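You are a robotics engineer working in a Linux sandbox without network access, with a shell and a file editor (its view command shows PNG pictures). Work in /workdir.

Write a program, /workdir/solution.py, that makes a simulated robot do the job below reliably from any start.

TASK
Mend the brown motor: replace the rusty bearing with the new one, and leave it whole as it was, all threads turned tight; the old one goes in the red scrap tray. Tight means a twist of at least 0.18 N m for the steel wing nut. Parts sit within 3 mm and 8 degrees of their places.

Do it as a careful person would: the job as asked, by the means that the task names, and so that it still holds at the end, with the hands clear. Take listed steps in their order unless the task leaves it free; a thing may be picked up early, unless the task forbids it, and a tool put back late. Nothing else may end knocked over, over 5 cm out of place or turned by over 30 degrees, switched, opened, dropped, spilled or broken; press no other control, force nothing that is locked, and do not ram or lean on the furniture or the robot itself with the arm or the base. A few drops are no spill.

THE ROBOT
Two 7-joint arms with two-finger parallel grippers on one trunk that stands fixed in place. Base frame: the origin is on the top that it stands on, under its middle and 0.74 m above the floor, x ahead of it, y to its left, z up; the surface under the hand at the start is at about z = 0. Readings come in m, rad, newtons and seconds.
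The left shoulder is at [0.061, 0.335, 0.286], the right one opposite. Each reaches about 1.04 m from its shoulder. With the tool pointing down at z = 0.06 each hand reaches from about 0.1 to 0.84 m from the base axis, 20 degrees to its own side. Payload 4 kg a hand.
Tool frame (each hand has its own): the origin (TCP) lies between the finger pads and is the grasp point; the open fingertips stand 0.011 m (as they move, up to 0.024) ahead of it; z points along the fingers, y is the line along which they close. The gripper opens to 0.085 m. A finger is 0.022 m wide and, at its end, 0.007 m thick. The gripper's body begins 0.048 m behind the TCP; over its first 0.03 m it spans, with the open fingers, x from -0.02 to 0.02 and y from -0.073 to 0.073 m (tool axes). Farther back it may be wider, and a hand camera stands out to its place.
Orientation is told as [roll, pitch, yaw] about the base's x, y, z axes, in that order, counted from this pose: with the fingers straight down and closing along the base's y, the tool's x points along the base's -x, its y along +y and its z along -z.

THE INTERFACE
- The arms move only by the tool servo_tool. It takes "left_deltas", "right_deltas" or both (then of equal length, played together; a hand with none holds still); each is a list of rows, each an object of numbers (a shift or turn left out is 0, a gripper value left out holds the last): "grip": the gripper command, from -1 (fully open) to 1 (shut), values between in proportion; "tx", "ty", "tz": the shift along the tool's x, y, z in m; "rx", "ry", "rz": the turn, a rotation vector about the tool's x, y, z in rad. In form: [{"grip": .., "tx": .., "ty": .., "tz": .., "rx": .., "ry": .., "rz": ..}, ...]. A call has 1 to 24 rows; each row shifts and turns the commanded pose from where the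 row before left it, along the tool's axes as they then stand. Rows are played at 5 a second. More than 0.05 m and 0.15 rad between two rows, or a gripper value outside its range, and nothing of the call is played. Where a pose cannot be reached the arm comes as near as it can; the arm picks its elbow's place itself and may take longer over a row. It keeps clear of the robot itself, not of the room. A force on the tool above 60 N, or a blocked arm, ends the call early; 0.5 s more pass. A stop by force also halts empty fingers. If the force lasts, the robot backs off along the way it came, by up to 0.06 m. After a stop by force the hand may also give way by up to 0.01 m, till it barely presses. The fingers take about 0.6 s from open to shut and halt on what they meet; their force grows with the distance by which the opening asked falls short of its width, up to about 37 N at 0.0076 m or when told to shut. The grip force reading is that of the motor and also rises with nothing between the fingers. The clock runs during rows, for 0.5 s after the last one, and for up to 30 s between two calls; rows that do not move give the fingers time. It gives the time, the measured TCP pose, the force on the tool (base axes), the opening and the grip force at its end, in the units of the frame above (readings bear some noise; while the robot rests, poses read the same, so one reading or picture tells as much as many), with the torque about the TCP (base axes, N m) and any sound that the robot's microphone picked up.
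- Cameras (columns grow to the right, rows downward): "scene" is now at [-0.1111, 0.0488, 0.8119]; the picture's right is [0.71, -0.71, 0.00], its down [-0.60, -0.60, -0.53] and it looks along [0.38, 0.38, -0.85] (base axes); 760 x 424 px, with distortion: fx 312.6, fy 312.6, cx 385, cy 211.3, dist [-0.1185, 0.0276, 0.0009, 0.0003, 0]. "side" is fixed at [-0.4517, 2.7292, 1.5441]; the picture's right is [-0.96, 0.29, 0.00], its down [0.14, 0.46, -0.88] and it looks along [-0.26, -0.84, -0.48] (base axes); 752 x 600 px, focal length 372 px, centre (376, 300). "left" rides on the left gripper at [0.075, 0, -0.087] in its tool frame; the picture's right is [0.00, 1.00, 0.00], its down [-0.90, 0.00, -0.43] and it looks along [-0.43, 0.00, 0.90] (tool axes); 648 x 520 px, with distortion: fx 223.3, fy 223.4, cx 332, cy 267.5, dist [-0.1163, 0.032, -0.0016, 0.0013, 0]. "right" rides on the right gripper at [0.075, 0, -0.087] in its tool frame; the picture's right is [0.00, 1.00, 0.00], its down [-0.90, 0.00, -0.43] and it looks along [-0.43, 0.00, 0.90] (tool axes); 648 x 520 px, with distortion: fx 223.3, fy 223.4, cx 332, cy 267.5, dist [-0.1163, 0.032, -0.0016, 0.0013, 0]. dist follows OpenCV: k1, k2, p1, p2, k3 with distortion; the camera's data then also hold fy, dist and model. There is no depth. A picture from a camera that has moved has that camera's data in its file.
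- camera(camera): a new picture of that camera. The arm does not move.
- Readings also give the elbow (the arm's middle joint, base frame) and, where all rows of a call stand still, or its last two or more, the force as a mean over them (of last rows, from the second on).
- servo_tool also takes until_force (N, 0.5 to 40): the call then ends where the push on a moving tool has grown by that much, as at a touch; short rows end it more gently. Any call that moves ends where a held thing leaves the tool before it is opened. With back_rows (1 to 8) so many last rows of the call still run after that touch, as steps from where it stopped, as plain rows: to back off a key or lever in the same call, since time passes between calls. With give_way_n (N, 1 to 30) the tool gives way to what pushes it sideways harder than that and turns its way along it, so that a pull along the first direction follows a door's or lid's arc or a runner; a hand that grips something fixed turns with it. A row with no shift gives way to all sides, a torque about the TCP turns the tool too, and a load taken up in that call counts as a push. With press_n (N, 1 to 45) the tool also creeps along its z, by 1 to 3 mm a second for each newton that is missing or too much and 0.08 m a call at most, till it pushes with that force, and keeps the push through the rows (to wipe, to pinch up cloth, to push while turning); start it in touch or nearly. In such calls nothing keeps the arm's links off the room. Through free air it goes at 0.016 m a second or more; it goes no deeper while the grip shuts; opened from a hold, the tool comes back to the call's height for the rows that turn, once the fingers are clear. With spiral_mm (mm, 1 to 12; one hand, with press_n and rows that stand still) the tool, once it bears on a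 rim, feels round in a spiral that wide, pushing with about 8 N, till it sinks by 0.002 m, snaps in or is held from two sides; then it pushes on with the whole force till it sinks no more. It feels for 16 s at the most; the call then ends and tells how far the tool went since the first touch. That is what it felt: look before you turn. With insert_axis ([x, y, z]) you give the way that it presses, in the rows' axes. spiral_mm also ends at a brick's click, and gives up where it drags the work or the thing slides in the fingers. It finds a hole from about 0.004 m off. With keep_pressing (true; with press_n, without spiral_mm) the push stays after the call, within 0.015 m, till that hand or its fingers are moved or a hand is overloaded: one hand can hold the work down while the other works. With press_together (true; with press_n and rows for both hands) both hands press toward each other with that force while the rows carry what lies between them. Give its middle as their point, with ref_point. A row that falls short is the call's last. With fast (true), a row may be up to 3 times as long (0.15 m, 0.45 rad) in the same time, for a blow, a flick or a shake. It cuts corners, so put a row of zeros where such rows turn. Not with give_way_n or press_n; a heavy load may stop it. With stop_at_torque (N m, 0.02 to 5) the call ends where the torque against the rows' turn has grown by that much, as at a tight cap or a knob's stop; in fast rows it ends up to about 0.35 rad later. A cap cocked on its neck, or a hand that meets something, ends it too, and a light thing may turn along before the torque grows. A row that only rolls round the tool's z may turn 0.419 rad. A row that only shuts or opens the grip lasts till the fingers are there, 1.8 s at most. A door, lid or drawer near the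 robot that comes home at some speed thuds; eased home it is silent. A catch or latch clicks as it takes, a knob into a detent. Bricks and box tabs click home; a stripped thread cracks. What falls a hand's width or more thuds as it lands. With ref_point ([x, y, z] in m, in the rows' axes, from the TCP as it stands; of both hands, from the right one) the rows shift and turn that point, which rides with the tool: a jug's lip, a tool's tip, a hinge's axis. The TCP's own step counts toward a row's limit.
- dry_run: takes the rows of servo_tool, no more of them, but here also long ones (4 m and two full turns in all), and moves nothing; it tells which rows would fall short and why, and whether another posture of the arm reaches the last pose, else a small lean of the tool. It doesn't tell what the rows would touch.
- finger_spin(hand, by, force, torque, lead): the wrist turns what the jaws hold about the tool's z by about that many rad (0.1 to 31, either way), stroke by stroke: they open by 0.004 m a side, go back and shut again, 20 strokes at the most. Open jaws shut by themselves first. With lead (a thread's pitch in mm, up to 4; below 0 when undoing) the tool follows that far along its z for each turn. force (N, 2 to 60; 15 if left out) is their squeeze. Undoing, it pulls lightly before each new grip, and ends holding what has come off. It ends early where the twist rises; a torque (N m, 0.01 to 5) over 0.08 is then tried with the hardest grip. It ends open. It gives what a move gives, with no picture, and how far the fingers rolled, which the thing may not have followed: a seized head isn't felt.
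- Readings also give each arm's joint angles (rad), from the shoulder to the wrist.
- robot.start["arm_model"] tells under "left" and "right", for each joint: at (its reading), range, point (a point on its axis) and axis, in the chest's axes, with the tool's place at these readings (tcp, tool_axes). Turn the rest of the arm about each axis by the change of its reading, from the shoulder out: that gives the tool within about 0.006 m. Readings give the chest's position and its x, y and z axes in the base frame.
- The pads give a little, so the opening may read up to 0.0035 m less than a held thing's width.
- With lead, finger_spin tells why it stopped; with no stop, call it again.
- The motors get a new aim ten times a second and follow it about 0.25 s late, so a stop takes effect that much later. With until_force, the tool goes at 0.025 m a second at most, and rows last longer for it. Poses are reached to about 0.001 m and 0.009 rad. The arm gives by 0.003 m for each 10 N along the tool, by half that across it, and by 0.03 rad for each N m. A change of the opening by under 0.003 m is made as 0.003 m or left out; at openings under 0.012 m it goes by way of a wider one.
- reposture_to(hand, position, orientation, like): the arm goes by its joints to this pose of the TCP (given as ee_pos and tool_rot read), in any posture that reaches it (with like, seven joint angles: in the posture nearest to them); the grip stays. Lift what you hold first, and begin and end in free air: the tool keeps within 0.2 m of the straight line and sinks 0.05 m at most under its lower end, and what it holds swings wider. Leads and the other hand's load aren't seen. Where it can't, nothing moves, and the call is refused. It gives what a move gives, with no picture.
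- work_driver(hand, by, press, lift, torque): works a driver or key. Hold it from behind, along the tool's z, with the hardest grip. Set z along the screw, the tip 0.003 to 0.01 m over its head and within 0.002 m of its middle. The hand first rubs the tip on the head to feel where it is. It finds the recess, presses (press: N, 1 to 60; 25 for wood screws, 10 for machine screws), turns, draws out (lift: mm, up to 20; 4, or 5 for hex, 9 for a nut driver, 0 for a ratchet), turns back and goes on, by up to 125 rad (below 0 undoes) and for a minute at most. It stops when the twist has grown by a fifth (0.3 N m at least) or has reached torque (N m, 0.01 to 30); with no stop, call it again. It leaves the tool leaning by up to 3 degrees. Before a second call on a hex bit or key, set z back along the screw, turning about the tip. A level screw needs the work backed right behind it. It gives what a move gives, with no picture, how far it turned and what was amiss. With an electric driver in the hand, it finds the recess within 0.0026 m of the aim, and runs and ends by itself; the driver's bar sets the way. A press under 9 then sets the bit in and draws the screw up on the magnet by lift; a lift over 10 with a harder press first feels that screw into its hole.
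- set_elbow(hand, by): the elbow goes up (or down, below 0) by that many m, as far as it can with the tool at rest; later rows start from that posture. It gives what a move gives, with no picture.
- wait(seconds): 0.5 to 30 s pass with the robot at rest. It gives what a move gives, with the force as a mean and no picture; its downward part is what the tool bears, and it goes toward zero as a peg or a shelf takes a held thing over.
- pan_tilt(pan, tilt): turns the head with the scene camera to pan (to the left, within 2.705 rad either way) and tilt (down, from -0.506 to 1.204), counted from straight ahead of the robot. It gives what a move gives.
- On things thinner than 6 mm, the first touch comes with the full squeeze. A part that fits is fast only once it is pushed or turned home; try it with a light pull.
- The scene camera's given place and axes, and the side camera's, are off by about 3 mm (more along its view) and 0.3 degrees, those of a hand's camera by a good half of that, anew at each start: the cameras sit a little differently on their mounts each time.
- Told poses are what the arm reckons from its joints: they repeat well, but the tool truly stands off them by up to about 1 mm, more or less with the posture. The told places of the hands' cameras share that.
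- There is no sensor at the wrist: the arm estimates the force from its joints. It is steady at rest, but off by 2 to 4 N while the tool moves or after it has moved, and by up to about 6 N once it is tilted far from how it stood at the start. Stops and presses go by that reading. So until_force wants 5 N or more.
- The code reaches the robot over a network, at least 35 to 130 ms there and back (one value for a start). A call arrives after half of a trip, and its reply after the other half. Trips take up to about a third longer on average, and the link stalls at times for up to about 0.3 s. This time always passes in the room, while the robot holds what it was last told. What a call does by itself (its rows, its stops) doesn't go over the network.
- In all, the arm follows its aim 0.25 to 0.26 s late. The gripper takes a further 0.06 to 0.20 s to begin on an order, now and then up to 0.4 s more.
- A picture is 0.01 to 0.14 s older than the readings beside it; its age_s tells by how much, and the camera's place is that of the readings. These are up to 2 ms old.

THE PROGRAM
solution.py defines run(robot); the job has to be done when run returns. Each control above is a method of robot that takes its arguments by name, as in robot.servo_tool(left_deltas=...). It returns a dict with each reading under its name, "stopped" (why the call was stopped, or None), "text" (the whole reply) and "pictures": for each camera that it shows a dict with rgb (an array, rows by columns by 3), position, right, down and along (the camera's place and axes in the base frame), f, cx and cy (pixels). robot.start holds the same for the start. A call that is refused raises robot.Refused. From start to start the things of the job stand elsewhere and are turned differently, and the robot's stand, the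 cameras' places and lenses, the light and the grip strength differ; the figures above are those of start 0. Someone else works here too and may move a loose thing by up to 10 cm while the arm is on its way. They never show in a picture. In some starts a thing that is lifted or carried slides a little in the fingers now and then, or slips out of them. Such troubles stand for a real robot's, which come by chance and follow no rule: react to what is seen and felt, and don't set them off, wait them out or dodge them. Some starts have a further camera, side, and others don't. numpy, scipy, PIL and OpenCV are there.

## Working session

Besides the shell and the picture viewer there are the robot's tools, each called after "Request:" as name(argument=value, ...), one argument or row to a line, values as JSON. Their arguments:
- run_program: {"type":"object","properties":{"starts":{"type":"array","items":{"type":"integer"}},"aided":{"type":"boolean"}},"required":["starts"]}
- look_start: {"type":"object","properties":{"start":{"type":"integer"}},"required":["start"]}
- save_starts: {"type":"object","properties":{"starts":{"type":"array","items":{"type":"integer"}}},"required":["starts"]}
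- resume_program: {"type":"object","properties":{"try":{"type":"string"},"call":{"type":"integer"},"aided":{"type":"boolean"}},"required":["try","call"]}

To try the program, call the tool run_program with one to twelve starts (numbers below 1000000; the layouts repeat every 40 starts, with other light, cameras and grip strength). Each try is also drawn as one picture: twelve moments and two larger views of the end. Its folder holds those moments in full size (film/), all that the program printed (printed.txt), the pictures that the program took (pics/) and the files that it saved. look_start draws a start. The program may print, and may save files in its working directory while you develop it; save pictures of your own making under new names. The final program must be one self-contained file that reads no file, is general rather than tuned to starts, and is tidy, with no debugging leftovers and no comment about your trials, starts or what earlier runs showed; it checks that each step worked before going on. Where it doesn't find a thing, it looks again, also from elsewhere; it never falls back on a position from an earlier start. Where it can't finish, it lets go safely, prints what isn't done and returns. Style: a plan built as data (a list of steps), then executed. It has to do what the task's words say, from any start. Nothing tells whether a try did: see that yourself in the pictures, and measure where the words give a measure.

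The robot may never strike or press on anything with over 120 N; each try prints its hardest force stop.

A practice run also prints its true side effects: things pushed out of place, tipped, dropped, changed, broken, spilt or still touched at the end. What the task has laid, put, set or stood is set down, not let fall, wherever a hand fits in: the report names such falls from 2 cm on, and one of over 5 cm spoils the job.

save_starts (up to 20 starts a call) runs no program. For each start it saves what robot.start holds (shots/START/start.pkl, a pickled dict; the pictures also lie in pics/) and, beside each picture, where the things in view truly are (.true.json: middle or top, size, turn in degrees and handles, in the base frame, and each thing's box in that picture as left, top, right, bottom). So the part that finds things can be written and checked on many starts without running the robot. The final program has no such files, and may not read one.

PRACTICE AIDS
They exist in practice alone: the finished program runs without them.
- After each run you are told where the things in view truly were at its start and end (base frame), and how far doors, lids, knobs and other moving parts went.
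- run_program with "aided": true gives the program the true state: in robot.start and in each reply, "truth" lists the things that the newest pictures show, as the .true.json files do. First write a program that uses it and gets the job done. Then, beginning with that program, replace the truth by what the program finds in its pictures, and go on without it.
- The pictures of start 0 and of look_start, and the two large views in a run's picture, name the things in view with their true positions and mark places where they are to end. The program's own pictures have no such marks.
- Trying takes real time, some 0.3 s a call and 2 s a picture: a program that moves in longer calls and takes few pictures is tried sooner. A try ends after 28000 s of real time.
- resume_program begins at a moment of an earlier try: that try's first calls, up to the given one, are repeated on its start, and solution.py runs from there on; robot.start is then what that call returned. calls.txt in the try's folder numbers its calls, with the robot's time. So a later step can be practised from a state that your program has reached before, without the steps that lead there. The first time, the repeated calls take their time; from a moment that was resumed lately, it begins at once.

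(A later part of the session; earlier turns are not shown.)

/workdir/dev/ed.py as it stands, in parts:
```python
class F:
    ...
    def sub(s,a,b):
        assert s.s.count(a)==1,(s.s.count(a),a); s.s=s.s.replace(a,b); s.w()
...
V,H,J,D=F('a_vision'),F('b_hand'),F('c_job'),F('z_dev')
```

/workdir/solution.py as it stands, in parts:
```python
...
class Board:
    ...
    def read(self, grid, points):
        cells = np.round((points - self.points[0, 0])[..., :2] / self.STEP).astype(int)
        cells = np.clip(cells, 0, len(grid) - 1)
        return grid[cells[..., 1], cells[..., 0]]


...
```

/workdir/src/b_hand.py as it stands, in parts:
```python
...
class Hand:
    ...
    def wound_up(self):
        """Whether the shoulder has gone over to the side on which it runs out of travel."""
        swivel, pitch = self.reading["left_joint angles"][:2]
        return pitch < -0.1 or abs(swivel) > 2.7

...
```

```bash
cd /workdir && for f in runs/024_start{32,36,39}/log.txt; do echo "== $f"; grep -E -B3 -A3 '>unwind' $f | cut -c1-170; done; sed -n 1,477p src/a_vision.py
```

```text
== runs/024_start32/log.txt
  #255 PIC v29
 =find_tray v29 [229.1 420.3 282.1] 0.3000 -> [226.6 417.8 13.0]
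 >locate rusty bearing
 >unwind -3.1240
  #256 536s 6r  [152.9 415.5 329.1] r30,-26,-3.124 F1,1,-1 M-0.10 o26.7 J-0.9,-0.4,-0.1,0.8  
  #257 539s 0r hand=left positi=[0.40099947093591115, 0.6276660012369932, 0.33] orient=[0.0, 0.0, -3.1239999999999997] like=[0.0, 0.5, 0.0, 1.3, 0.0, 1.4, 0.0] [401.7 627
  #258 541s 9r  [408.5 552.8 175.2] r-3,-3,-3.123 F0,2,-0 M-0.01 o26.7 J-0.6,0.4,-0.0,0.5  
--
  #280 573s 9r  [153.5 417.2 199.4] r21,-33,-3.122 F2,-1,-2 M0.06 o49.9 J-0.7,-0.3,0.0,0.7  
  #282 PIC v33
 =find_tray v33 [229.3 421.2 282.2] 0.3000 -> None
 >unwind -3.1240
  #283 576s 6r  [153.2 416.1 329.6] r19,-31,-3.122 F1,1,-2 M-0.12 o49.9 J-0.7,-0.4,0.0,0.7  
  #284 579s 0r hand=left positi=[0.40038391782955834, 0.6283842776264467, 0.33] orient=[0.0, 0.0, -3.1239999999999997] like=[0.0, 0.5, 0.0, 1.3, 0.0, 1.4, 0.0] [400.2 628
  #285 581s 10r  [307.0 431.0 270.3] r-1,5,-3.122 F2,5,1 M0.03 o49.9 J-0.5,-0.1,-0.1,0.4  
== runs/024_start36/log.txt
 =best_match (v30) . 0.0110 [262.1 472.3 13.0] 0.0400 0.0010 -> P([265.1 476.3 13.0] t0.0@0 s0.37 h0)
STEP fit the new bearing at call 260 cpu 26
 >locate new bearing
 >unwind -3.0890
  #261 549s 6r  [185.9 467.0 330.0] r0,2,-3.088 F-1,1,2 M0.01 o50.4 J-1.2,-0.3,-0.2,0.9  
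  #262 552s 0r hand=left positi=[0.3706589563552544, 0.6576585803510219, 0.33] orient=[0.0, 0.0, -3.089] like=[0.0, 0.5, 0.0, 1.3, 0.0, 1.4, 0.0] [371.0 658.3 330.1] r3,-
  #263 554s 9r  [339.5 464.6 269.3] r-3,3,-3.087 F-2,0,2 M0.05 o50.4 J-0.5,0.1,-0.1,0.4  
== runs/024_start39/log.txt
 =best_match (v30) . 0.0110 [251.1 422.0 13.0] 0.0400 0.0010 -> P([254.1 424.0 13.0] t0.0@0 s0.36 h0)
STEP fit the new bearing at call 257 cpu 26
 >locate new bearing
 >unwind -3.0890
  #258 546s 6r  [175.6 417.2 330.2] r-2,-2,-3.093 F-0,-1,-1 M-0.20 o50.4 J-1.2,-0.4,-0.3,0.9  
  #259 549s 0r hand=left positi=[0.42718604465441806, 0.5954430541280005, 0.33] orient=[0.0, 0.0, -3.0890000000000004] like=[0.0, 0.5, 0.0, 1.3, 0.0, 1.4, 0.0] [427.0 595
  #260 551s 9r  [303.9 430.4 271.0] r-4,-4,-3.087 F-0,0,-1 M-0.08 o50.4 J-0.5,-0.1,-0.1,0.3  
"""Mend the brown motor: swap its rusty bearing for the new one and close it up tight.

The left arm does the work, guided by its hand camera and by touch.
Lengths are in metres, angles in radians, places in the base frame.
"""
from collections import namedtuple
from dataclasses import dataclass
from itertools import islice, product

import cv2
import numpy as np
from scipy.ndimage import gaussian_filter
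from scipy.optimize import least_squares
from scipy.spatial.transform import Rotation

UP = np.array([0.0, 0.0, 1.0])
THIRD = 2 * np.pi / 3

# ------------------------------------------------------------------ geometry


def polar(radius, angle):
    angle = np.asarray(angle, float)
    return radius * np.stack([np.cos(angle), np.sin(angle), 0 * angle], -1)


def at_height(point, z):
    return np.array([point[0], point[1], z])


def apart(a, b):
    """Distance seen from above."""
    return np.linalg.norm(np.asarray(a)[..., :2] - np.asarray(b)[..., :2], axis=-1)


def way(start, end):
    """The level direction from start to end."""
    return at_height(end - start, 0) / apart(start, end)


def angle_of(direction):
    return np.arctan2(direction[1], direction[0])


def nearest_alike(angle, near, period):
    return angle + period * np.round((near - angle) / period)


def tilt_of(axis):
    return np.arccos(np.clip(axis[2], -1, 1))


def plane_axes(axis):
    first = np.cross([0.0, 1.0, 0.0], axis)
    first /= np.linalg.norm(first)
    return first, np.cross(axis, first)


def plane_grid(centre, axis, count, step):
    first, second = plane_axes(axis)
    line = np.arange(-count, count + 1) * step
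    return centre + line[None, :, None] * first + line[:, None, None] * second


def leaning(tilt, heading):
    """The rotation that tips an upright thing toward heading and lays its x axis across that way."""
    return Rotation.from_euler("xz", [tilt, heading + np.pi / 2])


def rounds(*circles):
    """Points on circles, each a radius and a height, about the z axis."""
    return np.vstack([polar(radius, np.arange(24) * np.pi / 12) + height * UP for radius, height in circles])


def leaning_axes(tilts, count):
    return [np.cos(tilt) * UP + polar(np.sin(tilt), side)
            for tilt in tilts for side in np.arange(count) * 2 * np.pi / count]


# ------------------------------------------------------------------ what the things are like

BOARD_TOP = 0.009
BOARD_MIDDLE = np.array([0.0, -0.015])      # along and across the board, from the motor's axis
BOARD_HALF = np.array([0.35, 0.17])
BOARD_COLOUR = np.array([180.0, 148.0, 95.0])
TRAY_SIDE, TRAY_FLOOR, TRAY_RIM = 0.11, 0.013, 0.031
MOTOR_RADIUS, FLANGE_HEIGHT, SHAFT_TOP = 0.096, 0.046, 0.13
STUD_CIRCLE, STUD_TOP = 0.0864, 0.0648
THREAD_PITCH, THREAD_LENGTH = 0.001, 0.006
WING = np.array([(radius, side, height) for side in (-1.5, 1.5) for radius, height in (
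    (6, 2.5), (10, 4), (13, 8), (14.5, 13), (14.3, 17), (12, 18), (8.8, 14), (6, 8))]) / 1000

# A round thing is found by the mean of a picture feature over rings about its axis (bands),
# and measured by the circles at which a feature rises or falls outward (edges).
Band = namedtuple("Band", "feature inner outer weight")
Edge = namedtuple("Edge", "feature radius height rise")
Pose = namedtuple("Pose", "foot axis score heading", defaults=[0.0])
# A thing that can lie on its side is also found by its shape: the convex solids that make it up,
# the feature in which it stands out, and the tilts at which it can rest.
# Its waist is the height over the foot, and the width, at which it is then taken.
Shape = namedtuple("Shape", "solids feature tilts waist width reversible", defaults=[False])


@dataclass(frozen=True, eq=False)
class Kind:
    radius: float
    outline: tuple          # radii and heights of cylinders that hold it
    face: float             # height over the foot of the plane in which the bands lie
    bands: tuple = ()
    edges: tuple = ()
    shape: Shape = None
    seat: float = 0.0       # height of the foot in the whole motor
    entry: float = 0.0      # height of the foot at which it meets its shaft or stud
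    hang: float = 0.0       # how far under the TCP the foot is held
    width: float = 0.0      # between the pads
    gap: float = 0.0        # opening with which the fingers pass it
    squeeze: float = 0.0    # opening asked for to hold it


MOTOR = Kind(
    radius=MOTOR_RADIUS, outline=((MOTOR_RADIUS, STUD_TOP), (0.008, SHAFT_TOP)), face=0.0, seat=0.0484,
    bands=(Band("light", 0.057, 0.065, 1), Band("light", 0.068, 0.080, -1)),
    edges=(Edge("blue", 0.0660, 0.0, -1), Edge("blue", 0.0559, 0.0, 1)))
COVER = Kind(
    radius=MOTOR_RADIUS, outline=((MOTOR_RADIUS, 0.018), (0.048, 0.036), (0.025, 0.048)),
    face=0.0171, seat=0.048, entry=0.086,
    hang=0.052, width=0.045, gap=0.07,
    bands=(Band("green", 0.0485, 0.052, 1), Band("green", 0.036, 0.046, -0.5),
           Band("green", 0.055, 0.090, -0.8), Band("green", 0.099, 0.106, 0.3)),
    edges=(Edge("gold", 0.0479, 0.0173, 1), Edge("gold", 0.0525, 0.0170, -1),
           Edge("gold", 0.0958, 0.0029, 1)))
CANOPY = Kind(
    radius=0.0275, outline=((0.0275, 0.024),), face=0.024, seat=0.096, entry=SHAFT_TOP,
    hang=0.032, width=0.053, gap=0.075, squeeze=0.045,
    bands=(Band("light", 0.025, 0.027, 1), Band("light", 0.029, 0.034, -0.7),
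           Band("light", 0.018, 0.023, -0.3)),
    edges=(Edge("blue", 0.02726, 0.0242, -1), Edge("blue", 0.02474, 0.0242, 1)),
    shape=Shape([rounds((0.0175, 0), (0.0275, 0.024))], "pale", (0, 1.18, np.pi), 0.022, 0.053))
NEW_BEARING = Kind(
    radius=0.0175, outline=((0.0175, 0.011),), face=0.011, seat=0.068, entry=SHAFT_TOP,
    hang=0.025, width=0.034, gap=0.05,
    bands=(Band("light", 0.0080, 0.0102, 0.5), Band("light", 0.0113, 0.0136, -1),
           Band("light", 0.0147, 0.0168, 0.5),
           Band("grey", 0.008, 0.017, 0.5), Band("grey", 0.020, 0.025, -0.5)),
    edges=(Edge("blue", 0.01408, 0.0109, 1), Edge("blue", 0.01075, 0.0109, -1)),
    shape=Shape([rounds((0.0175, 0), (0.0175, 0.011))], "pale", (0, np.pi / 2), 0.0055, 0.034, True))
RUSTY_BEARING = Kind(
    radius=0.0175, outline=((0.0175, 0.011),), face=0.011, seat=0.068, entry=SHAFT_TOP,
    hang=0.024, width=0.034, gap=0.05,
    bands=(Band("rust", 0.011, 0.0175, 0.6), Band("rust", 0.0175, 0.022, -0.6)),
    shape=NEW_BEARING.shape._replace(feature="rust"))
NUT = Kind(
    radius=0.0145, outline=((0.0145, 0.018),), face=0.008, seat=0.051, entry=STUD_TOP,
    hang=0.0245, width=0.0125, gap=0.024,
    shape=Shape([rounds((0.00635, 0), (0.00635, 0.008)), WING, WING * [-1, 1, 1]],
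                "pale", (0, 2.06), 0.014, 0.029))
STUD_OR_NUT_BANDS = (Band("grey", 0.0, 0.005, 1), Band("grey", 0.007, 0.011, -1))
STUD_BANDS = (Band("grey", 0.0, 0.0028, 1), Band("grey", 0.0028, 0.0055, -1))
HOLE_BANDS = (Band("green", 0.0, 0.0032, 1), Band("green", 0.0036, 0.0065, -1))
CLEAR_BANDS, CLEAR_SHAPE = 0.2, 0.5         # scores from which a thing counts as seen

# ------------------------------------------------------------------ pictures


class View:
    """A picture of the hand camera, with its colours balanced and its mount error taken out."""

    FINGER_SLOPE = 0.085    # the fingers stand in the picture below this ray

    def __init__(self, picture, mount, gains):
        self.rgb = (picture["rgb"] * gains).astype(np.float32)
        self.told_place = np.array(picture["position"], float)
        self.told_axes = Rotation.from_matrix(
            np.column_stack([picture["right"], picture["down"], picture["along"]])).as_matrix()
        self.focal = np.array([picture["f"], picture.get("fy", picture["f"])])
        self.middle = np.array([picture["cx"], picture["cy"]])
        self.lens = picture.get("dist", np.zeros(5))
        self.shows_hand = False
        self.motor = None       # where known, its flange hides what lies under it
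        self.remount(mount)
        red, green, blue = np.log(cv2.GaussianBlur(self.rgb, (0, 0), 0.5) + 8).transpose(2, 0, 1)
        self.features = {
            "rgb": self.rgb,
            "blue": self.rgb[..., 2].copy(),
            "gold": self.rgb[..., 1] - 0.9 * self.rgb[..., 2],
            "light": blue.copy(),
            "grey": blue - red,
            "pale": np.clip((0.41 - np.hypot(red - green, green - blue)) / 0.2, 0, 1),
            "red": red - green,
            "yellow": green - blue,
            "green": 2 * green - red - blue,
            "rust": np.clip(np.minimum(red - green - 0.3, green - blue - 0.2) / 0.3, 0, 1),
        }

    def remount(self, mount):
        self.place = self.told_place + self.told_axes @ mount[:3]
        self.axes = self.told_axes @ Rotation.from_rotvec(mount[3:]).as_matrix()

    def rays(self, points):
        local = (points - self.place) @ self.axes
        return np.clip(local / np.maximum(local[..., 2:], 1e-3), -4, 4)

    def pixels(self, points):
        x, y, _ = np.moveaxis(self.rays(points), -1, 0)
        k1, k2, p1, p2, k3 = self.lens
        r2 = x * x + y * y
        radial = 1 + r2 * (k1 + r2 * (k2 + r2 * k3))
        bent = np.stack([x * radial + 2 * p1 * x * y + p2 * (r2 + 2 * x * x),
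                         y * radial + 2 * p2 * x * y + p1 * (r2 + 2 * y * y)], -1)
        return (bent * self.focal + self.middle).astype(np.float32)

    def sees(self, points):
        pixels = self.pixels(points)
        inside = np.all((pixels > 2) & (pixels < np.array(self.rgb.shape[1::-1]) - 3), -1)
        if self.motor is not None:
            share = (FLANGE_HEIGHT - points[..., 2:]) / (self.place[2] - points[..., 2:])
            inside &= (share[..., 0] < 0) | (apart(points + share * (self.place - points), self.motor) > MOTOR_RADIUS)
        return inside & (self.shows_hand | (self.rays(points)[..., 1] < self.FINGER_SLOPE))

    def sample(self, feature, points):
        return cv2.remap(self.features[feature], self.pixels(points), None, cv2.INTER_CUBIC)

    def pixel_size(self, point):
        return np.linalg.norm(point - self.place) / self.focal[0]

    def band_scores(self, bands, centre, axis, span, step):
        """The points of a plane about centre, and how well the bands fit about each."""
        pad = int(max(band.outer for band in bands) / step) + 2
        points = plane_grid(centre, axis, int(span / step) + pad, step)
        seen = self.sees(points).astype(np.float32)
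        radius = np.hypot(*np.mgrid[-pad:pad + 1, -pad:pad + 1]) * step
        samples = {name: self.sample(name, points) * seen for name in {b.feature for b in bands}}
        scores, shown = 0, True
        for band in bands:
            ring = (np.clip((radius - band.inner) / step + 0.5, 0, 1)
                    * np.clip((band.outer - radius) / step + 0.5, 0, 1))
            ring /= ring.sum()
            share = cv2.filter2D(seen, -1, ring)
            mean = cv2.filter2D(samples[band.feature], -1, ring) / np.maximum(share, 0.01)
            scores, shown = scores + band.weight * mean, shown & (share > 0.6)
        return points[pad:-pad, pad:-pad], (scores * shown)[pad:-pad, pad:-pad]

    def shadow(self, solids, centre, count, step):
        """What solids hide of a level grid about centre."""
        mask = np.zeros((2 * count + 1, 2 * count + 1), np.uint8)
        for solid in solids:
            ways = solid - self.place
            hits = self.place + ways * (centre[2] - self.place[2]) / ways[:, 2:]
            corners = np.round(16 * ((hits - centre)[:, :2] / step + count)).astype(np.int32)
            cv2.fillConvexPoly(mask, cv2.convexHull(corners), 1, shift=4)
        return mask

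    def trace(self, edge, foot, axis, reach, count):
        """The rays to an edge, looked for within reach of where it should be."""
        centre = foot + edge.height * axis
        step = self.pixel_size(centre) / 3
        radii = edge.radius + np.arange(-reach - 6 * step, reach + 6 * step, step)
        spokes = polar(1, np.arange(3 * count) * THIRD / count)[:, :2] @ np.array(plane_axes(axis))
        profiles = self.sample(edge.feature, centre + spokes[:, None] * radii[:, None])
        profiles = gaussian_filter(profiles, (1.2, 2), mode=("wrap", "nearest"))[::3]
        slopes, radii = edge.rise * np.gradient(profiles, axis=1)[:, 5:-5], radii[5:-5]
        best = np.clip(slopes.argmax(1), 1, len(radii) - 2)
        before, peak, after = (slopes[np.arange(count), best + k] for k in (-1, 0, 1))
        shift = 0.5 * (before - after) / np.minimum(before - 2 * peak + after, -1e-9)
        points = centre + spokes[::3] * (radii[best] + step * np.clip(shift, -1, 1))[:, None]
        sharp = (peak >= np.maximum(before, after)) & (peak > 0.25 * np.percentile(peak, 75))
        return self.rays(points[sharp & (peak > 0) & self.sees(points)])

    def misses(self, rays, edge, foot, axis):
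        """By how many pixels the rays miss the edge."""
        centre = foot + edge.height * axis
        ways = rays @ self.axes.T
        hits = self.place + ways * (((centre - self.place) @ axis) / (ways @ axis))[:, None]
        return (np.linalg.norm(hits - centre, axis=1) - edge.radius) / self.pixel_size(centre)


def best_match(views, bands, face, near, span, step, heights=None, axes=(UP,), allowed=None):
    """The pose about near at which the bands fit all views best."""
    best = Pose(np.array(near, float), UP, -np.inf)
    for height in [near[2]] if heights is None else heights:
        for axis in axes:
            centre = at_height(near, height + face)
            maps = [view.band_scores(bands, centre, axis, span, step) for view in views]
            feet, scores = maps[0][0] - face * axis, np.mean([m[1] for m in maps], 0)
            if allowed is not None:
                scores = np.where(allowed(feet), scores, -np.inf)
            index = np.unravel_index(scores.argmax(), scores.shape)
            if scores[index] > best.score:
                best = Pose(feet[index], axis, float(scores[index]))
    return best


def match_leaning(views, kind, near, span):
    """The pose about near of a large round thing that may lean far, from the board up to the shaft's top."""
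    pose = best_match(views, kind.bands, kind.face, near, span, 0.004, np.arange(0.01, SHAFT_TOP, 0.012),
                      leaning_axes((0.15, 0.35, 0.55, 0.75), 12))
    for size in (1, 1, 0.5, 0.25):
        middle, steps = pose.foot + kind.face * (pose.axis - UP), size * np.array([-1, 0, 1])
        turns = Rotation.from_rotvec(list(product(0.1 * steps, 0.1 * steps, [0])))
        pose = best_match(views, kind.bands, kind.face, middle, 0.006, 0.0015, middle[2] + 0.005 * steps,
                          turns.apply(pose.axis))
    return pose


def match_shape(view, kind, near, span, step, stances):
    """The best of some tilts and headings for a thing that rests at near's height, and its place."""
    shape, best = kind.shape, Pose(near, UP, -np.inf)
    centre = near + kind.face * UP
    count, pad = int(span / step), int((1.3 * kind.radius + 0.004) / step)
    points = plane_grid(centre, UP, count + pad, step)
    sample = view.sample(shape.feature, points) * view.sees(points)
    brim = cv2.getStructuringElement(cv2.MORPH_ELLIPSE, (2 * int(0.003 / step) + 1,) * 2)
    for tilt, heading in stances:
        turn = leaning(tilt, heading)
        solids = [turn.apply(solid) for solid in shape.solids]
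        corners = np.vstack(solids)
        foot = near - at_height(corners.mean(0), corners[:, 2].min())
        inside = view.shadow([solid + foot for solid in solids], centre, pad, step)
        around = cv2.dilate(inside, brim) - inside
        template = inside / inside.sum() - around / max(around.sum(), 1)
        scores = cv2.matchTemplate(sample, template.astype(np.float32), cv2.TM_CCORR)
        row, column = np.unravel_index(scores.argmax(), scores.shape)
        if scores[row, column] > best.score:
            best = Pose(foot + step * np.array([column - count, row - count, 0]), turn.apply(UP),
                        float(scores[row, column]), heading)
    return best


def shape_middle(kind, pose):
    """The point under the middle of a thing, at the height on which it rests."""
    corners = pose.foot + leaning(tilt_of(pose.axis), pose.heading).apply(np.vstack(kind.shape.solids))
    return at_height(corners.mean(0), corners[:, 2].min())


def fit_shape(view, kind, near, span, tilts=None):
    """The pose of a thing that rests at near's height, in whichever way it can."""
    stances = product(tilts or kind.shape.tilts, np.arange(24) * np.pi / 12)
    rough = match_shape(view, kind, near, span, kind.radius / 20, stances)
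    stances = product([tilt_of(rough.axis)], rough.heading + np.arange(-0.2, 0.21, 0.025))
    return match_shape(view, kind, shape_middle(kind, rough), 0.002, kind.radius / 70, stances)


def fit_edges(views, edges, pose, freedoms, count=90):
    """Refine a pose in its first freedoms of x, y, z and two tilts.

    The score is the share of the circles that was seen where the pose has them.
    """
    def posed(change):
        change = np.r_[change, np.zeros(6 - freedoms)]
        return pose.foot + change[:3], Rotation.from_rotvec(30 * change[3:]).apply(pose.axis)

    def misses(change):
        foot, axis = posed(change)
        return np.concatenate([view.misses(rays, edge, foot, axis) for view, edge, rays in traces])

    change = np.zeros(freedoms)
    for reach in (0.002, 0.0013, 0.001):
        traces = [(view, edge, view.trace(edge, *posed(change), reach, count))
                  for view in views for edge in edges]
        if sum(len(rays) for _, _, rays in traces) < 20:
            return pose._replace(score=0.0)
        change = least_squares(misses, change, loss="cauchy", f_scale=0.4, x_scale=0.001).x
    return Pose(*posed(change), np.sum(np.abs(misses(change)) < 0.6) / (count * len(traces)))


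def fit_mount(views, foot, mount):
    """The camera's mount error and the motor's place, from views of the closed motor."""
    traces = []
    for view in views:
        rough = best_match([view], COVER.bands, COVER.face, foot, 0.02, 0.001)
        own = fit_edges([view], COVER.edges, rough, 3)
        traces += [(view, edge, view.trace(edge, own.foot, UP, 0.001, 90)) for edge in COVER.edges]

    def misses(values):
        for view in views:
            view.remount(values[:6])
        centre = at_height(values[6:], COVER.seat)
        return np.concatenate([view.misses(rays, edge, centre, UP) for view, edge, rays in traces]
                              + [values[:3] / 0.007, values[3:6] / 0.005])

    values = np.r_[mount, foot[:2]]
    for scale in (3.0, 0.5):
        values = least_squares(misses, values, loss="cauchy", f_scale=scale, x_scale=0.001).x
    return values[:6], at_height(values[6:], 0), np.median(np.abs(misses(values)))


def threefold_angle(view, bands, centre, axis=UP):
    """The angle of three like spots on the stud circle, and how clearly they show."""
    step = 0.0004
    _, scores = view.band_scores(bands, centre, axis, STUD_CIRCLE + 0.003, step)
    angles = np.arange(0, THIRD, 0.0005)
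    spots = polar(STUD_CIRCLE / step, angles + THIRD * np.arange(3)[:, None])[..., :2]
    along = cv2.remap(scores, (spots + len(scores) // 2).astype(np.float32), None, cv2.INTER_CUBIC)
    total = np.clip(along, 0, None).sum(0)
    return angles[total.argmax()], total.max() - np.median(total)


def find_tray(view, near, span):
    """The middle of the red tray's floor, or None."""
    step = 0.002
    points = plane_grid(at_height(near, (TRAY_RIM + TRAY_FLOOR) / 2), UP, int(span / step), step)
    red = (view.sample("red", points) > 0.62) & (view.sample("yellow", points) < 0.35)
    red = cv2.morphologyEx((red & view.sees(points)).astype(np.uint8), cv2.MORPH_OPEN, np.ones((3, 3)))
    outlines, _ = cv2.findContours(red, cv2.RETR_EXTERNAL, cv2.CHAIN_APPROX_NONE)
    for outline in sorted(outlines, key=cv2.contourArea, reverse=True):
        middle, sides, _ = cv2.minAreaRect(outline)
        if (np.all(np.abs(np.array(sides) * step - TRAY_SIDE) < 0.018)
                and cv2.contourArea(outline) > 0.7 * sides[0] * sides[1]):
            return at_height(points[0, 0] + np.r_[middle, 0] * step, TRAY_FLOOR)
    return None


class Board:
    """The board that carries the motor, and a map of where it is bare."""

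    STEP = 0.002

    def __init__(self, motor, views):
        """Turn the board's outline about the motor till it fits the wood in the views."""
        self.motor = at_height(motor, BOARD_TOP)
        self.points = plane_grid(self.motor, UP, int(0.42 / self.STEP), self.STEP)
        self.bare = np.zeros(self.points.shape[:2], bool)
        points = self.points[::2, ::2]
        votes = 0
        for view in views:
            light = view.sample("light", points) > np.log(0.85 * BOARD_COLOUR[2])
            votes += view.sees(points) * ((light & self.looks_bare(view, points)) - 0.5)
        fits = {}
        for self.angle in np.radians(np.arange(0, 360, 0.5)):
            fits[self.angle] = votes[self.inset(points) > 0].sum()
        self.angle = max(fits, key=fits.get)

    @staticmethod
    def looks_bare(view, points):
        red, yellow = -np.diff(np.log(BOARD_COLOUR + 8))
        return ((np.abs(gaussian_filter(view.sample("red", points), 1) - red) < 0.1)
                & (np.abs(gaussian_filter(view.sample("yellow", points), 1) - yellow) < 0.13))

    def point(self, along, across):
        return self.motor + polar(along, self.angle) + polar(across, self.angle + np.pi / 2)

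    def inset(self, points):
        """How far inside the board's outline the points lie."""
        local = (points - self.motor) @ polar(1, [self.angle, self.angle + np.pi / 2]).T
        return np.min(BOARD_HALF - np.abs(local - BOARD_MIDDLE), -1)

    def update(self, view):
        below = apart(self.points, view.place) < 0.75 * (view.place[2] - BOARD_TOP)
        fresh = below & view.sees(self.points)
        self.bare[fresh] = self.looks_bare(view, self.points)[fresh]

    def room(self, discs, but=None):
        """For each map point, the distance to the nearest disc or thing seen on the board."""
        free = self.bare | (self.inset(self.points) < 0.008)
        if but is not None:
            free |= apart(self.points, but[0]) < but[1]
        for centre, radius in discs:
            free &= apart(self.points, centre) > radius
        return cv2.distanceTransform(free.astype(np.uint8), cv2.DIST_L2, 5) * self.STEP

    def read(self, grid, points):
        cells = np.round((points - self.points[0, 0])[..., :2] / self.STEP).astype(int)
        cells = np.clip(cells, 0, len(grid) - 1)
        return grid[cells[..., 1], cells[..., 0]]


def find_motor(view, near, span):
    """The closed motor's place and the gains that balance the colours by the board round it."""
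    rough = best_match([view], COVER.bands, COVER.face, at_height(near, COVER.seat), span, 0.002)
    pose = fit_edges([view], COVER.edges, rough, 3)
    if pose.score < 0.3 or abs(pose.foot[2] - COVER.seat) > 0.015:
        return None, None
    around = at_height(pose.foot, BOARD_TOP) + np.stack(
        [polar(radius, np.arange(0, 2 * np.pi, 0.05)) for radius in (0.125, 0.135, 0.145)])
    colour = np.median(view.sample("rgb", around)[view.sees(around)], 0)
    return at_height(pose.foot, 0), BOARD_COLOUR / colour
```

```bash
cd /workdir; ls runs | tail -30; cat dev/exp_post.py; for f in runs/023_*/log.txt; do echo == $f; grep -o 'J[-0-9.,]*' $f | tr '\n' ' ' | cut -c1-1500; echo; done
```

```text
020_start27
020_start29
020_start31
021_start25
021_start26
021_start27
021_start28
021_start29
021_start31
021_start32
021_start33
021_start34
021_start35
022_start12
022_start3
022_start36
022_start37
022_start38
022_start39
023_start15
023_start36
023_start39
024_start15
024_start28
024_start32
024_start35
024_start36
024_start37
024_start38
024_start39


def _tour(job):
    hand = job.hand
    rng = np.random.default_rng(int.from_bytes(os.urandom(4), 'little'))
    start = hand.robot.start
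    for i in range(70):
        a, c = rng.uniform(-0.3, 0.28), rng.uniform(-0.1, 0.14)
        p = at_height(job.board.point(a, c), rng.choice([0.11, 0.175, 0.27]))
        yaw = job.home + rng.uniform(-1.8, 1.8)
        lean = rng.choice([0, 0, 0, 0.5, -0.5]) if apart(p, job.motor) > 0.15 else 0
        p[2] = job.clear_heights(p[None])[0] + 0.03 * (lean != 0)
        job.travel(p, yaw, hand.axes_for(p, yaw, lean))
        log('TOUR', _f(p), f'{lean:.1f}', np.round(hand.reading['left_joint angles'], 2), _f(np.array(hand.reading['left_elbow'])), f'{np.linalg.norm(hand.place - p) * 1e3:.0f}')
        if i % 35 == 34:
            job.travel(at_height(job.motor, 0.33), job.home)
            log('BEFORE', np.round(hand.reading['left_joint angles'], 2))
            r = hand.robot.reposture_to(hand='left', position=hand.reading['left_ee_pos'], orientation=hand.reading['left_tool_rot'], like=list(start['left_joint angles'][:6]) + [hand.wrist])
            hand.reading = r; hand.aim, hand.aim_axes = hand.place, hand.axes
            log('AFTER', np.round(r['left_joint angles'], 2), r['text'][:300])
PLAN = [Step("find the motor", Job.survey, ()), Step("tour", _tour, ())]
TRIES = 1
== runs/023_start15/log.txt
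J-1.3,0.7,-1.3 J-1.3,0.7,-1.3 J-1.3,0.5,-1.4 J-1.1,1.2,-2.2 J-1.2,1.2,-1.7 J-0.9,0.5,-0.7 J-0.9,0.5,-0.7 J-0.1,0.5,0.5 J-0.1,0.5,0.5 J0.4,1.0,1.7 J0.4,1.0,1.6 J-0.5,0.4,-0.1 J-0.6,0.3,-0.1 J-0.5,-0.1,-0.1 J-0.6,0.6,-0.0 J-0.8,0.5,-0.1 J-0.8,0.5,-0.1 J-0.5,0.5,0.4 J-0.1,0.4,0.4 J0.3,0.5,0.9 J0.1,0.4,0.9 J0.1,0.4,1.0 J-0.3,0.3,0.4 J-0.2,0.6,0.3 J-0.6,0.7,-0.4 J-0.5,1.1,-0.4 J-0.6,1.2,-0.8 J-0.8,0.9,-0.9 J-0.0,0.9,0.9 J0.0,0.8,0.9 J0.0,0.8,0.9 J-0.3,0.7,0.3 J-0.2,0.1,0.2 J-0.7,0.1,-0.4 J-1.5,0.4,-0.9 J-1.2,0.3,-0.4 J-0.2,0.4,0.1 J-0.1,0.3,0.1 J-0.9,0.6,-1.1 J-0.9,1.0,-0.9 J-0.6,0.9,0.5 J-0.1,0.2,0.5 J0.2,0.3,1.0 J0.3,0.6,0.8 J-0.8,0.6,-0.9 J-1.4,0.5,-0.9 J-0.8,0.3,-0.1 J-0.4,0.8,-0.0 J-0.9,1.2,-1.2 J-2.1,1.1,-2.2 J-2.4,0.7,-1.9 J-1.3,0.4,-1.1 J-1.4,0.9,-1.6 J-1.6,0.9,-1.7 J-1.6,0.5,-1.3 J-1.3,1.2,-1.2 J-0.8,0.3,-1.1 J-1.2,0.4,-1.3 J-0.4,0.8,-0.9 J-0.9,0.7,-1.3 J-0.4,0.4,-0.3 J-0.9,0.1,-0.2 J-1.6,0.2,-1.0 J-1.5,0.4,-1.2 J-1.2,0.2,-0.7 J-0.6,0.3,-0.4 J-0.9,0.4,-0.9 J-0.8,0.7,-0.7 J-0.9,0.8,-0.9 J-1.3,0.5,-1.2 J-0.6,0.2,-0.2 J-0.7,0.3,-0.1 J-0.2,0.3,0.6 J-0.4,0.9,0.5 J-0.2,0.4,0.6 J-0.3,0.3,0.6 J-0.6,0.3,0.1 J-0.4,0.9,0.1 J-0.2,1.0,0.8 J0.5,0.3,1.0 J-0.4,0.2,-0.1 J-0.5,0.3,-0.0 J-0.2,0.3,0.4 J-0.7,0.3,-0.4 J-1.6,0.5,-0.5 J-0.5,0.9,0.1 J-0.4,0.2,-0.4 J0.7,0.2,1.0 J-0.1,0.8,0.8 J-0.7,0.7,-0.2 J-0.3,1.1,-0.0 J-0.1,1.2,0.9 J1.0,0.2,1.1 J0.0,0.8,1.0 J-0.8,0.7,-0.5 J-1.6,0.2,-0.9 J-0.0,0.1,0.8 J-0.1,0.3,0.7 J-0.9,0.3,-0.3 J-0.8,0.2,-0.3 J0.3,0.3,1.0 J-0.0,0.9,0.8 J-0.0,0.8,0.8 J-0.9,1.1,

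== runs/023_start36/log.txt
J-1.3,0.6,-1.0 J-1.3,0.6,-1.0 J-1.1,0.6,-1.0 J-1.1,1.0,-1.8 J-1.1,1.2,-1.6 J-0.8,0.7,-0.5 J-0.8,0.7,-0.5 J-0.1,0.7,0.7 J-0.1,0.7,0.7 J0.1,1.0,1.4 J0.1,1.0,1.4 J-0.7,0.7,-0.3 J-0.8,0.5,-0.3 J-0.8,0.1,-0.4 J-0.7,0.8,-0.3 J-0.6,0.8,0.2 J-0.5,0.6,0.2 J-0.1,0.8,1.1 J0.7,0.5,1.4 J-0.8,0.3,-0.7 J-0.8,0.7,-0.6 J-1.1,0.5,-0.7 J-0.5,0.4,0.2 J-0.5,1.2,0.2 J-0.4,1.2,0.7 J-0.0,0.7,0.7 J-0.8,0.9,-1.2 J-1.0,0.8,-1.2 J-0.3,0.4,-0.0 J-0.0,0.1,0.3 J-0.4,0.1,-0.2 J-1.0,0.0,-0.4 J-1.9,0.3,-1.5 J-0.8,1.3,-0.9 J-0.5,1.2,0.7 J0.1,0.3,0.9 J-0.3,0.3,0.3 J-0.3,0.5,0.3 J-0.3,0.5,0.3 J-0.4,0.8,0.3 J-0.8,0.8,-0.5 J-1.1,-0.4,0.1 J-0.8,-0.4,0.3 J-0.6,0.5,-0.1 J-0.7,0.4,-0.1 J-0.7,0.4,-0.3 J-0.6,1.3,-0.2 J-0.5,1.0,0.0 J-0.2,1.1,0.8 J-0.1,0.5,0.7 J0.1,0.6,1.1 J-0.5,0.9,0.9 J0.5,0.5,1.0 J-0.2,0.7,1.1 J-1.2,0.8,-1.1 J-1.0,0.5,-1.1 J-0.3,0.3,-0.1 J-0.7,0.7,-0.0 J-0.1,0.9,1.1 J0.2,0.8,1.2 J-0.9,0.6,-0.6 J-1.1,0.5,-0.6 J-0.1,0.5,0.7 J-0.3,0.6,0.7 J-0.9,0.6,-0.5 J-0.6,1.0,-0.4 J-0.6,0.9,0.0 J-0.6,0.4,-0.0 J-0.4,0.5,-0.0 J-1.1,0.8,-1.3 J-1.6,0.5,-1.8 J-1.9,1.0,-1.6 J-1.9,1.2,-1.8 J-1.7,1.1,-1.7 J-1.7,0.9,-1.4 J-1.2,0.7,-1.2 J-0.4,0.5,0.4 J-0.2,0.7,0.3 J-0.9,1.0,-1.1 J-0.8,1.0,-1.1 J-0.4,0.8,0.0 J-0.5,0.5,0.0 J-0.4,0.5,0.3 J-0.2,0.7,0.2 J-0.5,0.7,-0.3 J-1.4,0.5,-0.9 J-0.7,0.4,-0.2 J-0.3,0.3,-0.2 J0.4,0.3,0.8 J-0.2,0.5,0.9 J-1.5,0.7,-1.3 J-0.8,1.0,-1.0 J-0.8,0.4,-1.0 J0.0,0.2,0.1 J-0.2,0.5,-0.4 J0.0,0.4,0.1 J-0.6,0.8,0.2 J-0.6,0.8,0.2 J-0.3,0.9,0.9 J-0.0,0.8,1.0 J-1.1,1.0,-1.3 J-1.2,0.9,-1.4 J-0.8,0.4,-0.6 J-0.9,0.7,

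== runs/023_start39/log.txt
J-1.3,0.3,-1.2 J-1.3,0.3,-1.2 J-1.2,0.5,-1.1 J-1.3,1.0,-1.9 J-1.2,1.1,-1.6 J-0.8,0.6,-0.5 J-0.8,0.6,-0.5 J-0.1,0.6,0.7 J-0.1,0.6,0.7 J0.2,0.9,1.3 J0.2,0.9,1.3 J-0.8,0.6,-0.5 J-0.9,0.4,-0.5 J-1.0,-0.1,-0.6 J-0.8,0.7,-0.5 J-0.6,0.7,-0.1 J-0.7,0.9,-0.1 J-0.9,1.0,-0.8 J-0.9,1.2,-0.7 J-0.9,1.3,-0.9 J-0.8,1.2,-0.9 J-0.5,1.1,0.7 J0.4,0.3,0.8 J-0.9,0.4,-0.9 J-0.7,1.0,-0.7 J-1.7,0.2,-1.0 J-1.1,0.1,-0.4 J-0.7,0.8,-0.3 J-0.2,0.8,0.9 J-0.5,1.0,0.8 J-0.7,1.0,-0.3 J-1.2,0.9,-0.5 J-0.6,0.2,-0.4 J-0.5,0.2,-0.6 J0.4,0.2,0.5 J-0.6,1.0,0.6 J-0.6,0.9,0.2 J-0.2,0.6,0.1 J0.3,0.8,1.2 J0.5,0.3,1.4 J-0.2,0.1,0.6 J-0.3,0.4,0.5 J0.1,0.6,1.3 J-0.1,1.1,1.2 J-0.5,0.9,0.1 J-0.6,-0.0,-0.2 J0.3,-0.1,0.6 J0.3,0.2,0.6 J0.7,0.2,1.1 J0.7,0.0,1.2 J0.2,0.6,0.9 J0.4,0.9,1.5 J-0.5,1.0,1.1 J-0.5,1.0,1.2 J0.6,1.0,1.7 J-0.1,0.4,0.2 J-0.2,0.3,0.2 J0.6,0.9,1.7 J0.3,0.5,1.6 J-1.4,0.2,-0.7 J-0.6,1.0,-0.6 J-0.3,1.0,0.7 J-0.5,1.0,0.7 J-0.7,1.0,-0.4 J-0.5,1.2,-0.1 J-0.3,1.2,0.9 J-0.3,0.9,0.7 J-0.3,0.9,0.8 J-0.4,1.0,0.8 J0.5,0.4,1.0 J-0.6,0.4,-0.4 J-0.9,0.7,-0.4 J-1.1,0.9,-1.1 J-0.9,0.8,-1.1 J-0.7,0.7,-0.5 J-0.5,1.2,-0.2 J-0.6,1.2,-0.4 J-0.6,1.1,-0.6 J-0.9,0.7,-0.6 J-0.7,0.6,-0.0 J-0.5,0.4,-0.0 J-0.3,0.4,0.4 J-0.7,0.4,-0.4 J-1.5,0.3,-0.7 J-0.1,0.3,1.0 J-0.2,1.0,0.8 J-0.3,1.0,0.8 J0.9,0.0,1.0 J0.9,0.0,1.0 J-0.1,0.7,0.8 J-0.3,0.6,0.3 J-0.8,0.9,-0.1 J-0.8,0.9,0.1 J-0.7,0.8,0.1 J-0.7,0.8,0.0 J-0.8,0.8,-0.0 J-1.2,1.0,-1.0 J-0.7,1.3,-0.9 J-0.6,1.2,-0.3 J-0.7,1.2,-0.4 J-0.6,1.1,0.1 J-0.6,0.6,0.2 J-0.4,0.4,0.1 J-1.2,1.0,-1.5 J-1.9,0.9
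```

```bash
cd /workdir && for f in runs/023_*/log.txt runs/022_*/log.txt; do echo == $f; grep -o ' J[-0-9.,]*' $f | tr -d ' J' | awk -F, '{n++; if ($2<-0.1) printf "%d:%s ", n, $0}' | cut -c1-900; echo; done; for f in runs/024_*/log.txt; do echo == $f;  grep -o ' J[-0-9.,]*' $f | tr -d ' J' | awk -F, '{n++; if ($2<-0.1) printf "%d:%s ", n, $0}' | cut -c1-600; echo; done
```

```text
== runs/023_start15/log.txt

== runs/023_start36/log.txt
42:-1.1,-0.4,0.1 43:-0.8,-0.4,0.3 131:-2.8,-0.3,-2.1 132:-2.6,-0.8,-1.4 133:-3.1,-0.9,-1.6 134:-3.1,-1.1,-1.6 135:-3.1,-1.0,-1.6 136:-3.0,-0.9,-1.4 137:-3.1,-0.9,-1.5 138:-3.1,-0.9,-1.5 139:-2.2,-0.9,-1.4 140:-2.3,-0.4,-2.0 141:-2.3,-0.2,-1.9 142:-2.3,-0.8,-1.2 143:-3.0,-0.9,-1.7 144:-3.0,-0.8,-2.1 145:-2.8,-0.7,-2.0 146:-2.6,-1.1,-1.5 147:-3.1,-0.9,-1.6 

== runs/023_start39/log.txt

== runs/022_start12/log.txt

== runs/022_start3/log.txt

== runs/022_start36/log.txt

== runs/022_start37/log.txt

== runs/022_start38/log.txt

== runs/022_start39/log.txt

== runs/024_start15/log.txt
15:-0.5,-0.2,-0.1,0.6 171:-1.0,-0.2,-0.5,0.7 172:-1.0,-0.2,-0.5,0.7 190:-0.5,-0.2,-0.1,0.5 191:-0.5,-0.2,-0.1,0.5 206:-0.4,-0.2,-0.1,0.5 207:-0.5,-0.4,-0.1,0.5 210:-0.4,-0.2,-0.1,0.5 213:-0.5,-0.2,-0.1,0.5 

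== runs/024_start28/log.txt
200:-1.1,-0.3,-0.2,0.8 201:-1.1,-0.4,-0.2,0.8 

== runs/024_start32/log.txt
195:-0.9,-0.3,-0.1,0.8 196:-0.9,-0.4,-0.1,0.8 214:-0.7,-0.3,0.0,0.7 215:-0.7,-0.4,0.0,0.7 

== runs/024_start35/log.txt
206:-0.7,-0.2,0.1,0.8 207:-0.7,-0.4,0.1,0.8 

== runs/024_start36/log.txt
201:-1.2,-0.3,-0.2,0.9 

== runs/024_start37/log.txt
197:-1.0,-0.3,-0.2,0.6 198:-1.0,-0.4,-0.1,0.7 

== runs/024_start38/log.txt
202:-1.5,-0.2,-0.6,0.9 203:-1.4,-0.4,-0.4,1.0 

== runs/024_start39/log.txt
197:-1.3,-0.3,-0.4,0.9 198:-1.2,-0.4,-0.3,0.9 
```

```bash
cd /workdir && python - <<'E'
exec(open('dev/ed.py').read())
H.sub("return pitch < -0.1 or abs(swivel) > 2.7", "return abs(swivel) > (1.9 if pitch < -0.1 else 2.7)")
E
cat dev/ed.py; grep -n "1.9 if" src/b_hand.py; cp -r src src_bak7; ./build.sh dev dev/chaos.py; python -c "import ast;ast.parse(open('solution.py').read())"; cat build.sh brief.sh
```

```text
class F:
    def __init__(s,n): s.p='/workdir/src/'+n+'.py'; s.s=open(s.p).read()
    def sub(s,a,b):
        assert s.s.count(a)==1,(s.s.count(a),a); s.s=s.s.replace(a,b); s.w()
    def between(s,a,b,new):
        assert s.s.count(a)==1,(s.s.count(a),a)
        i=s.s.index(a); j=s.s.index(b,i+1); s.s=s.s[:i]+new+s.s[j:]; s.w()
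    def w(s): open(s.p,'w').write(s.s)
V,H,J,D=F('a_vision'),F('b_hand'),F('c_job'),F('z_dev')
57:        return abs(swivel) > (1.9 if pitch < -0.1 else 2.7)
1666 solution.py
#!/bin/bash
cd /workdir
cat src/a_vision.py src/b_hand.py src/c_job.py > solution.py
[ "$1" = dev ] && cat src/z_dev.py >> solution.py
[ -n "$2" ] && cat "$2" >> solution.py
python3 -c "import ast;ast.parse(open('solution.py').read())" && wc -l solution.py
#!/bin/bash
# brief.sh run : steps, recovery ops and truth changes
grep -E '^STEP|^!!|^DROP|^READY|^UNDER|>pinch|>stand_up|>draw_out|hemmed.*True|CHAOS|T:' runs/$1/log.txt | sed -E 's/^  #([0-9]+) .* T:/   #\1 T:/; s/ rel\[[^]]*\]//g; s/\.0([] ])/\1/g; s/ at call//; s/ cpu.*//; s/first wing nut/nut/' | cut -c1-${2:-130}
```

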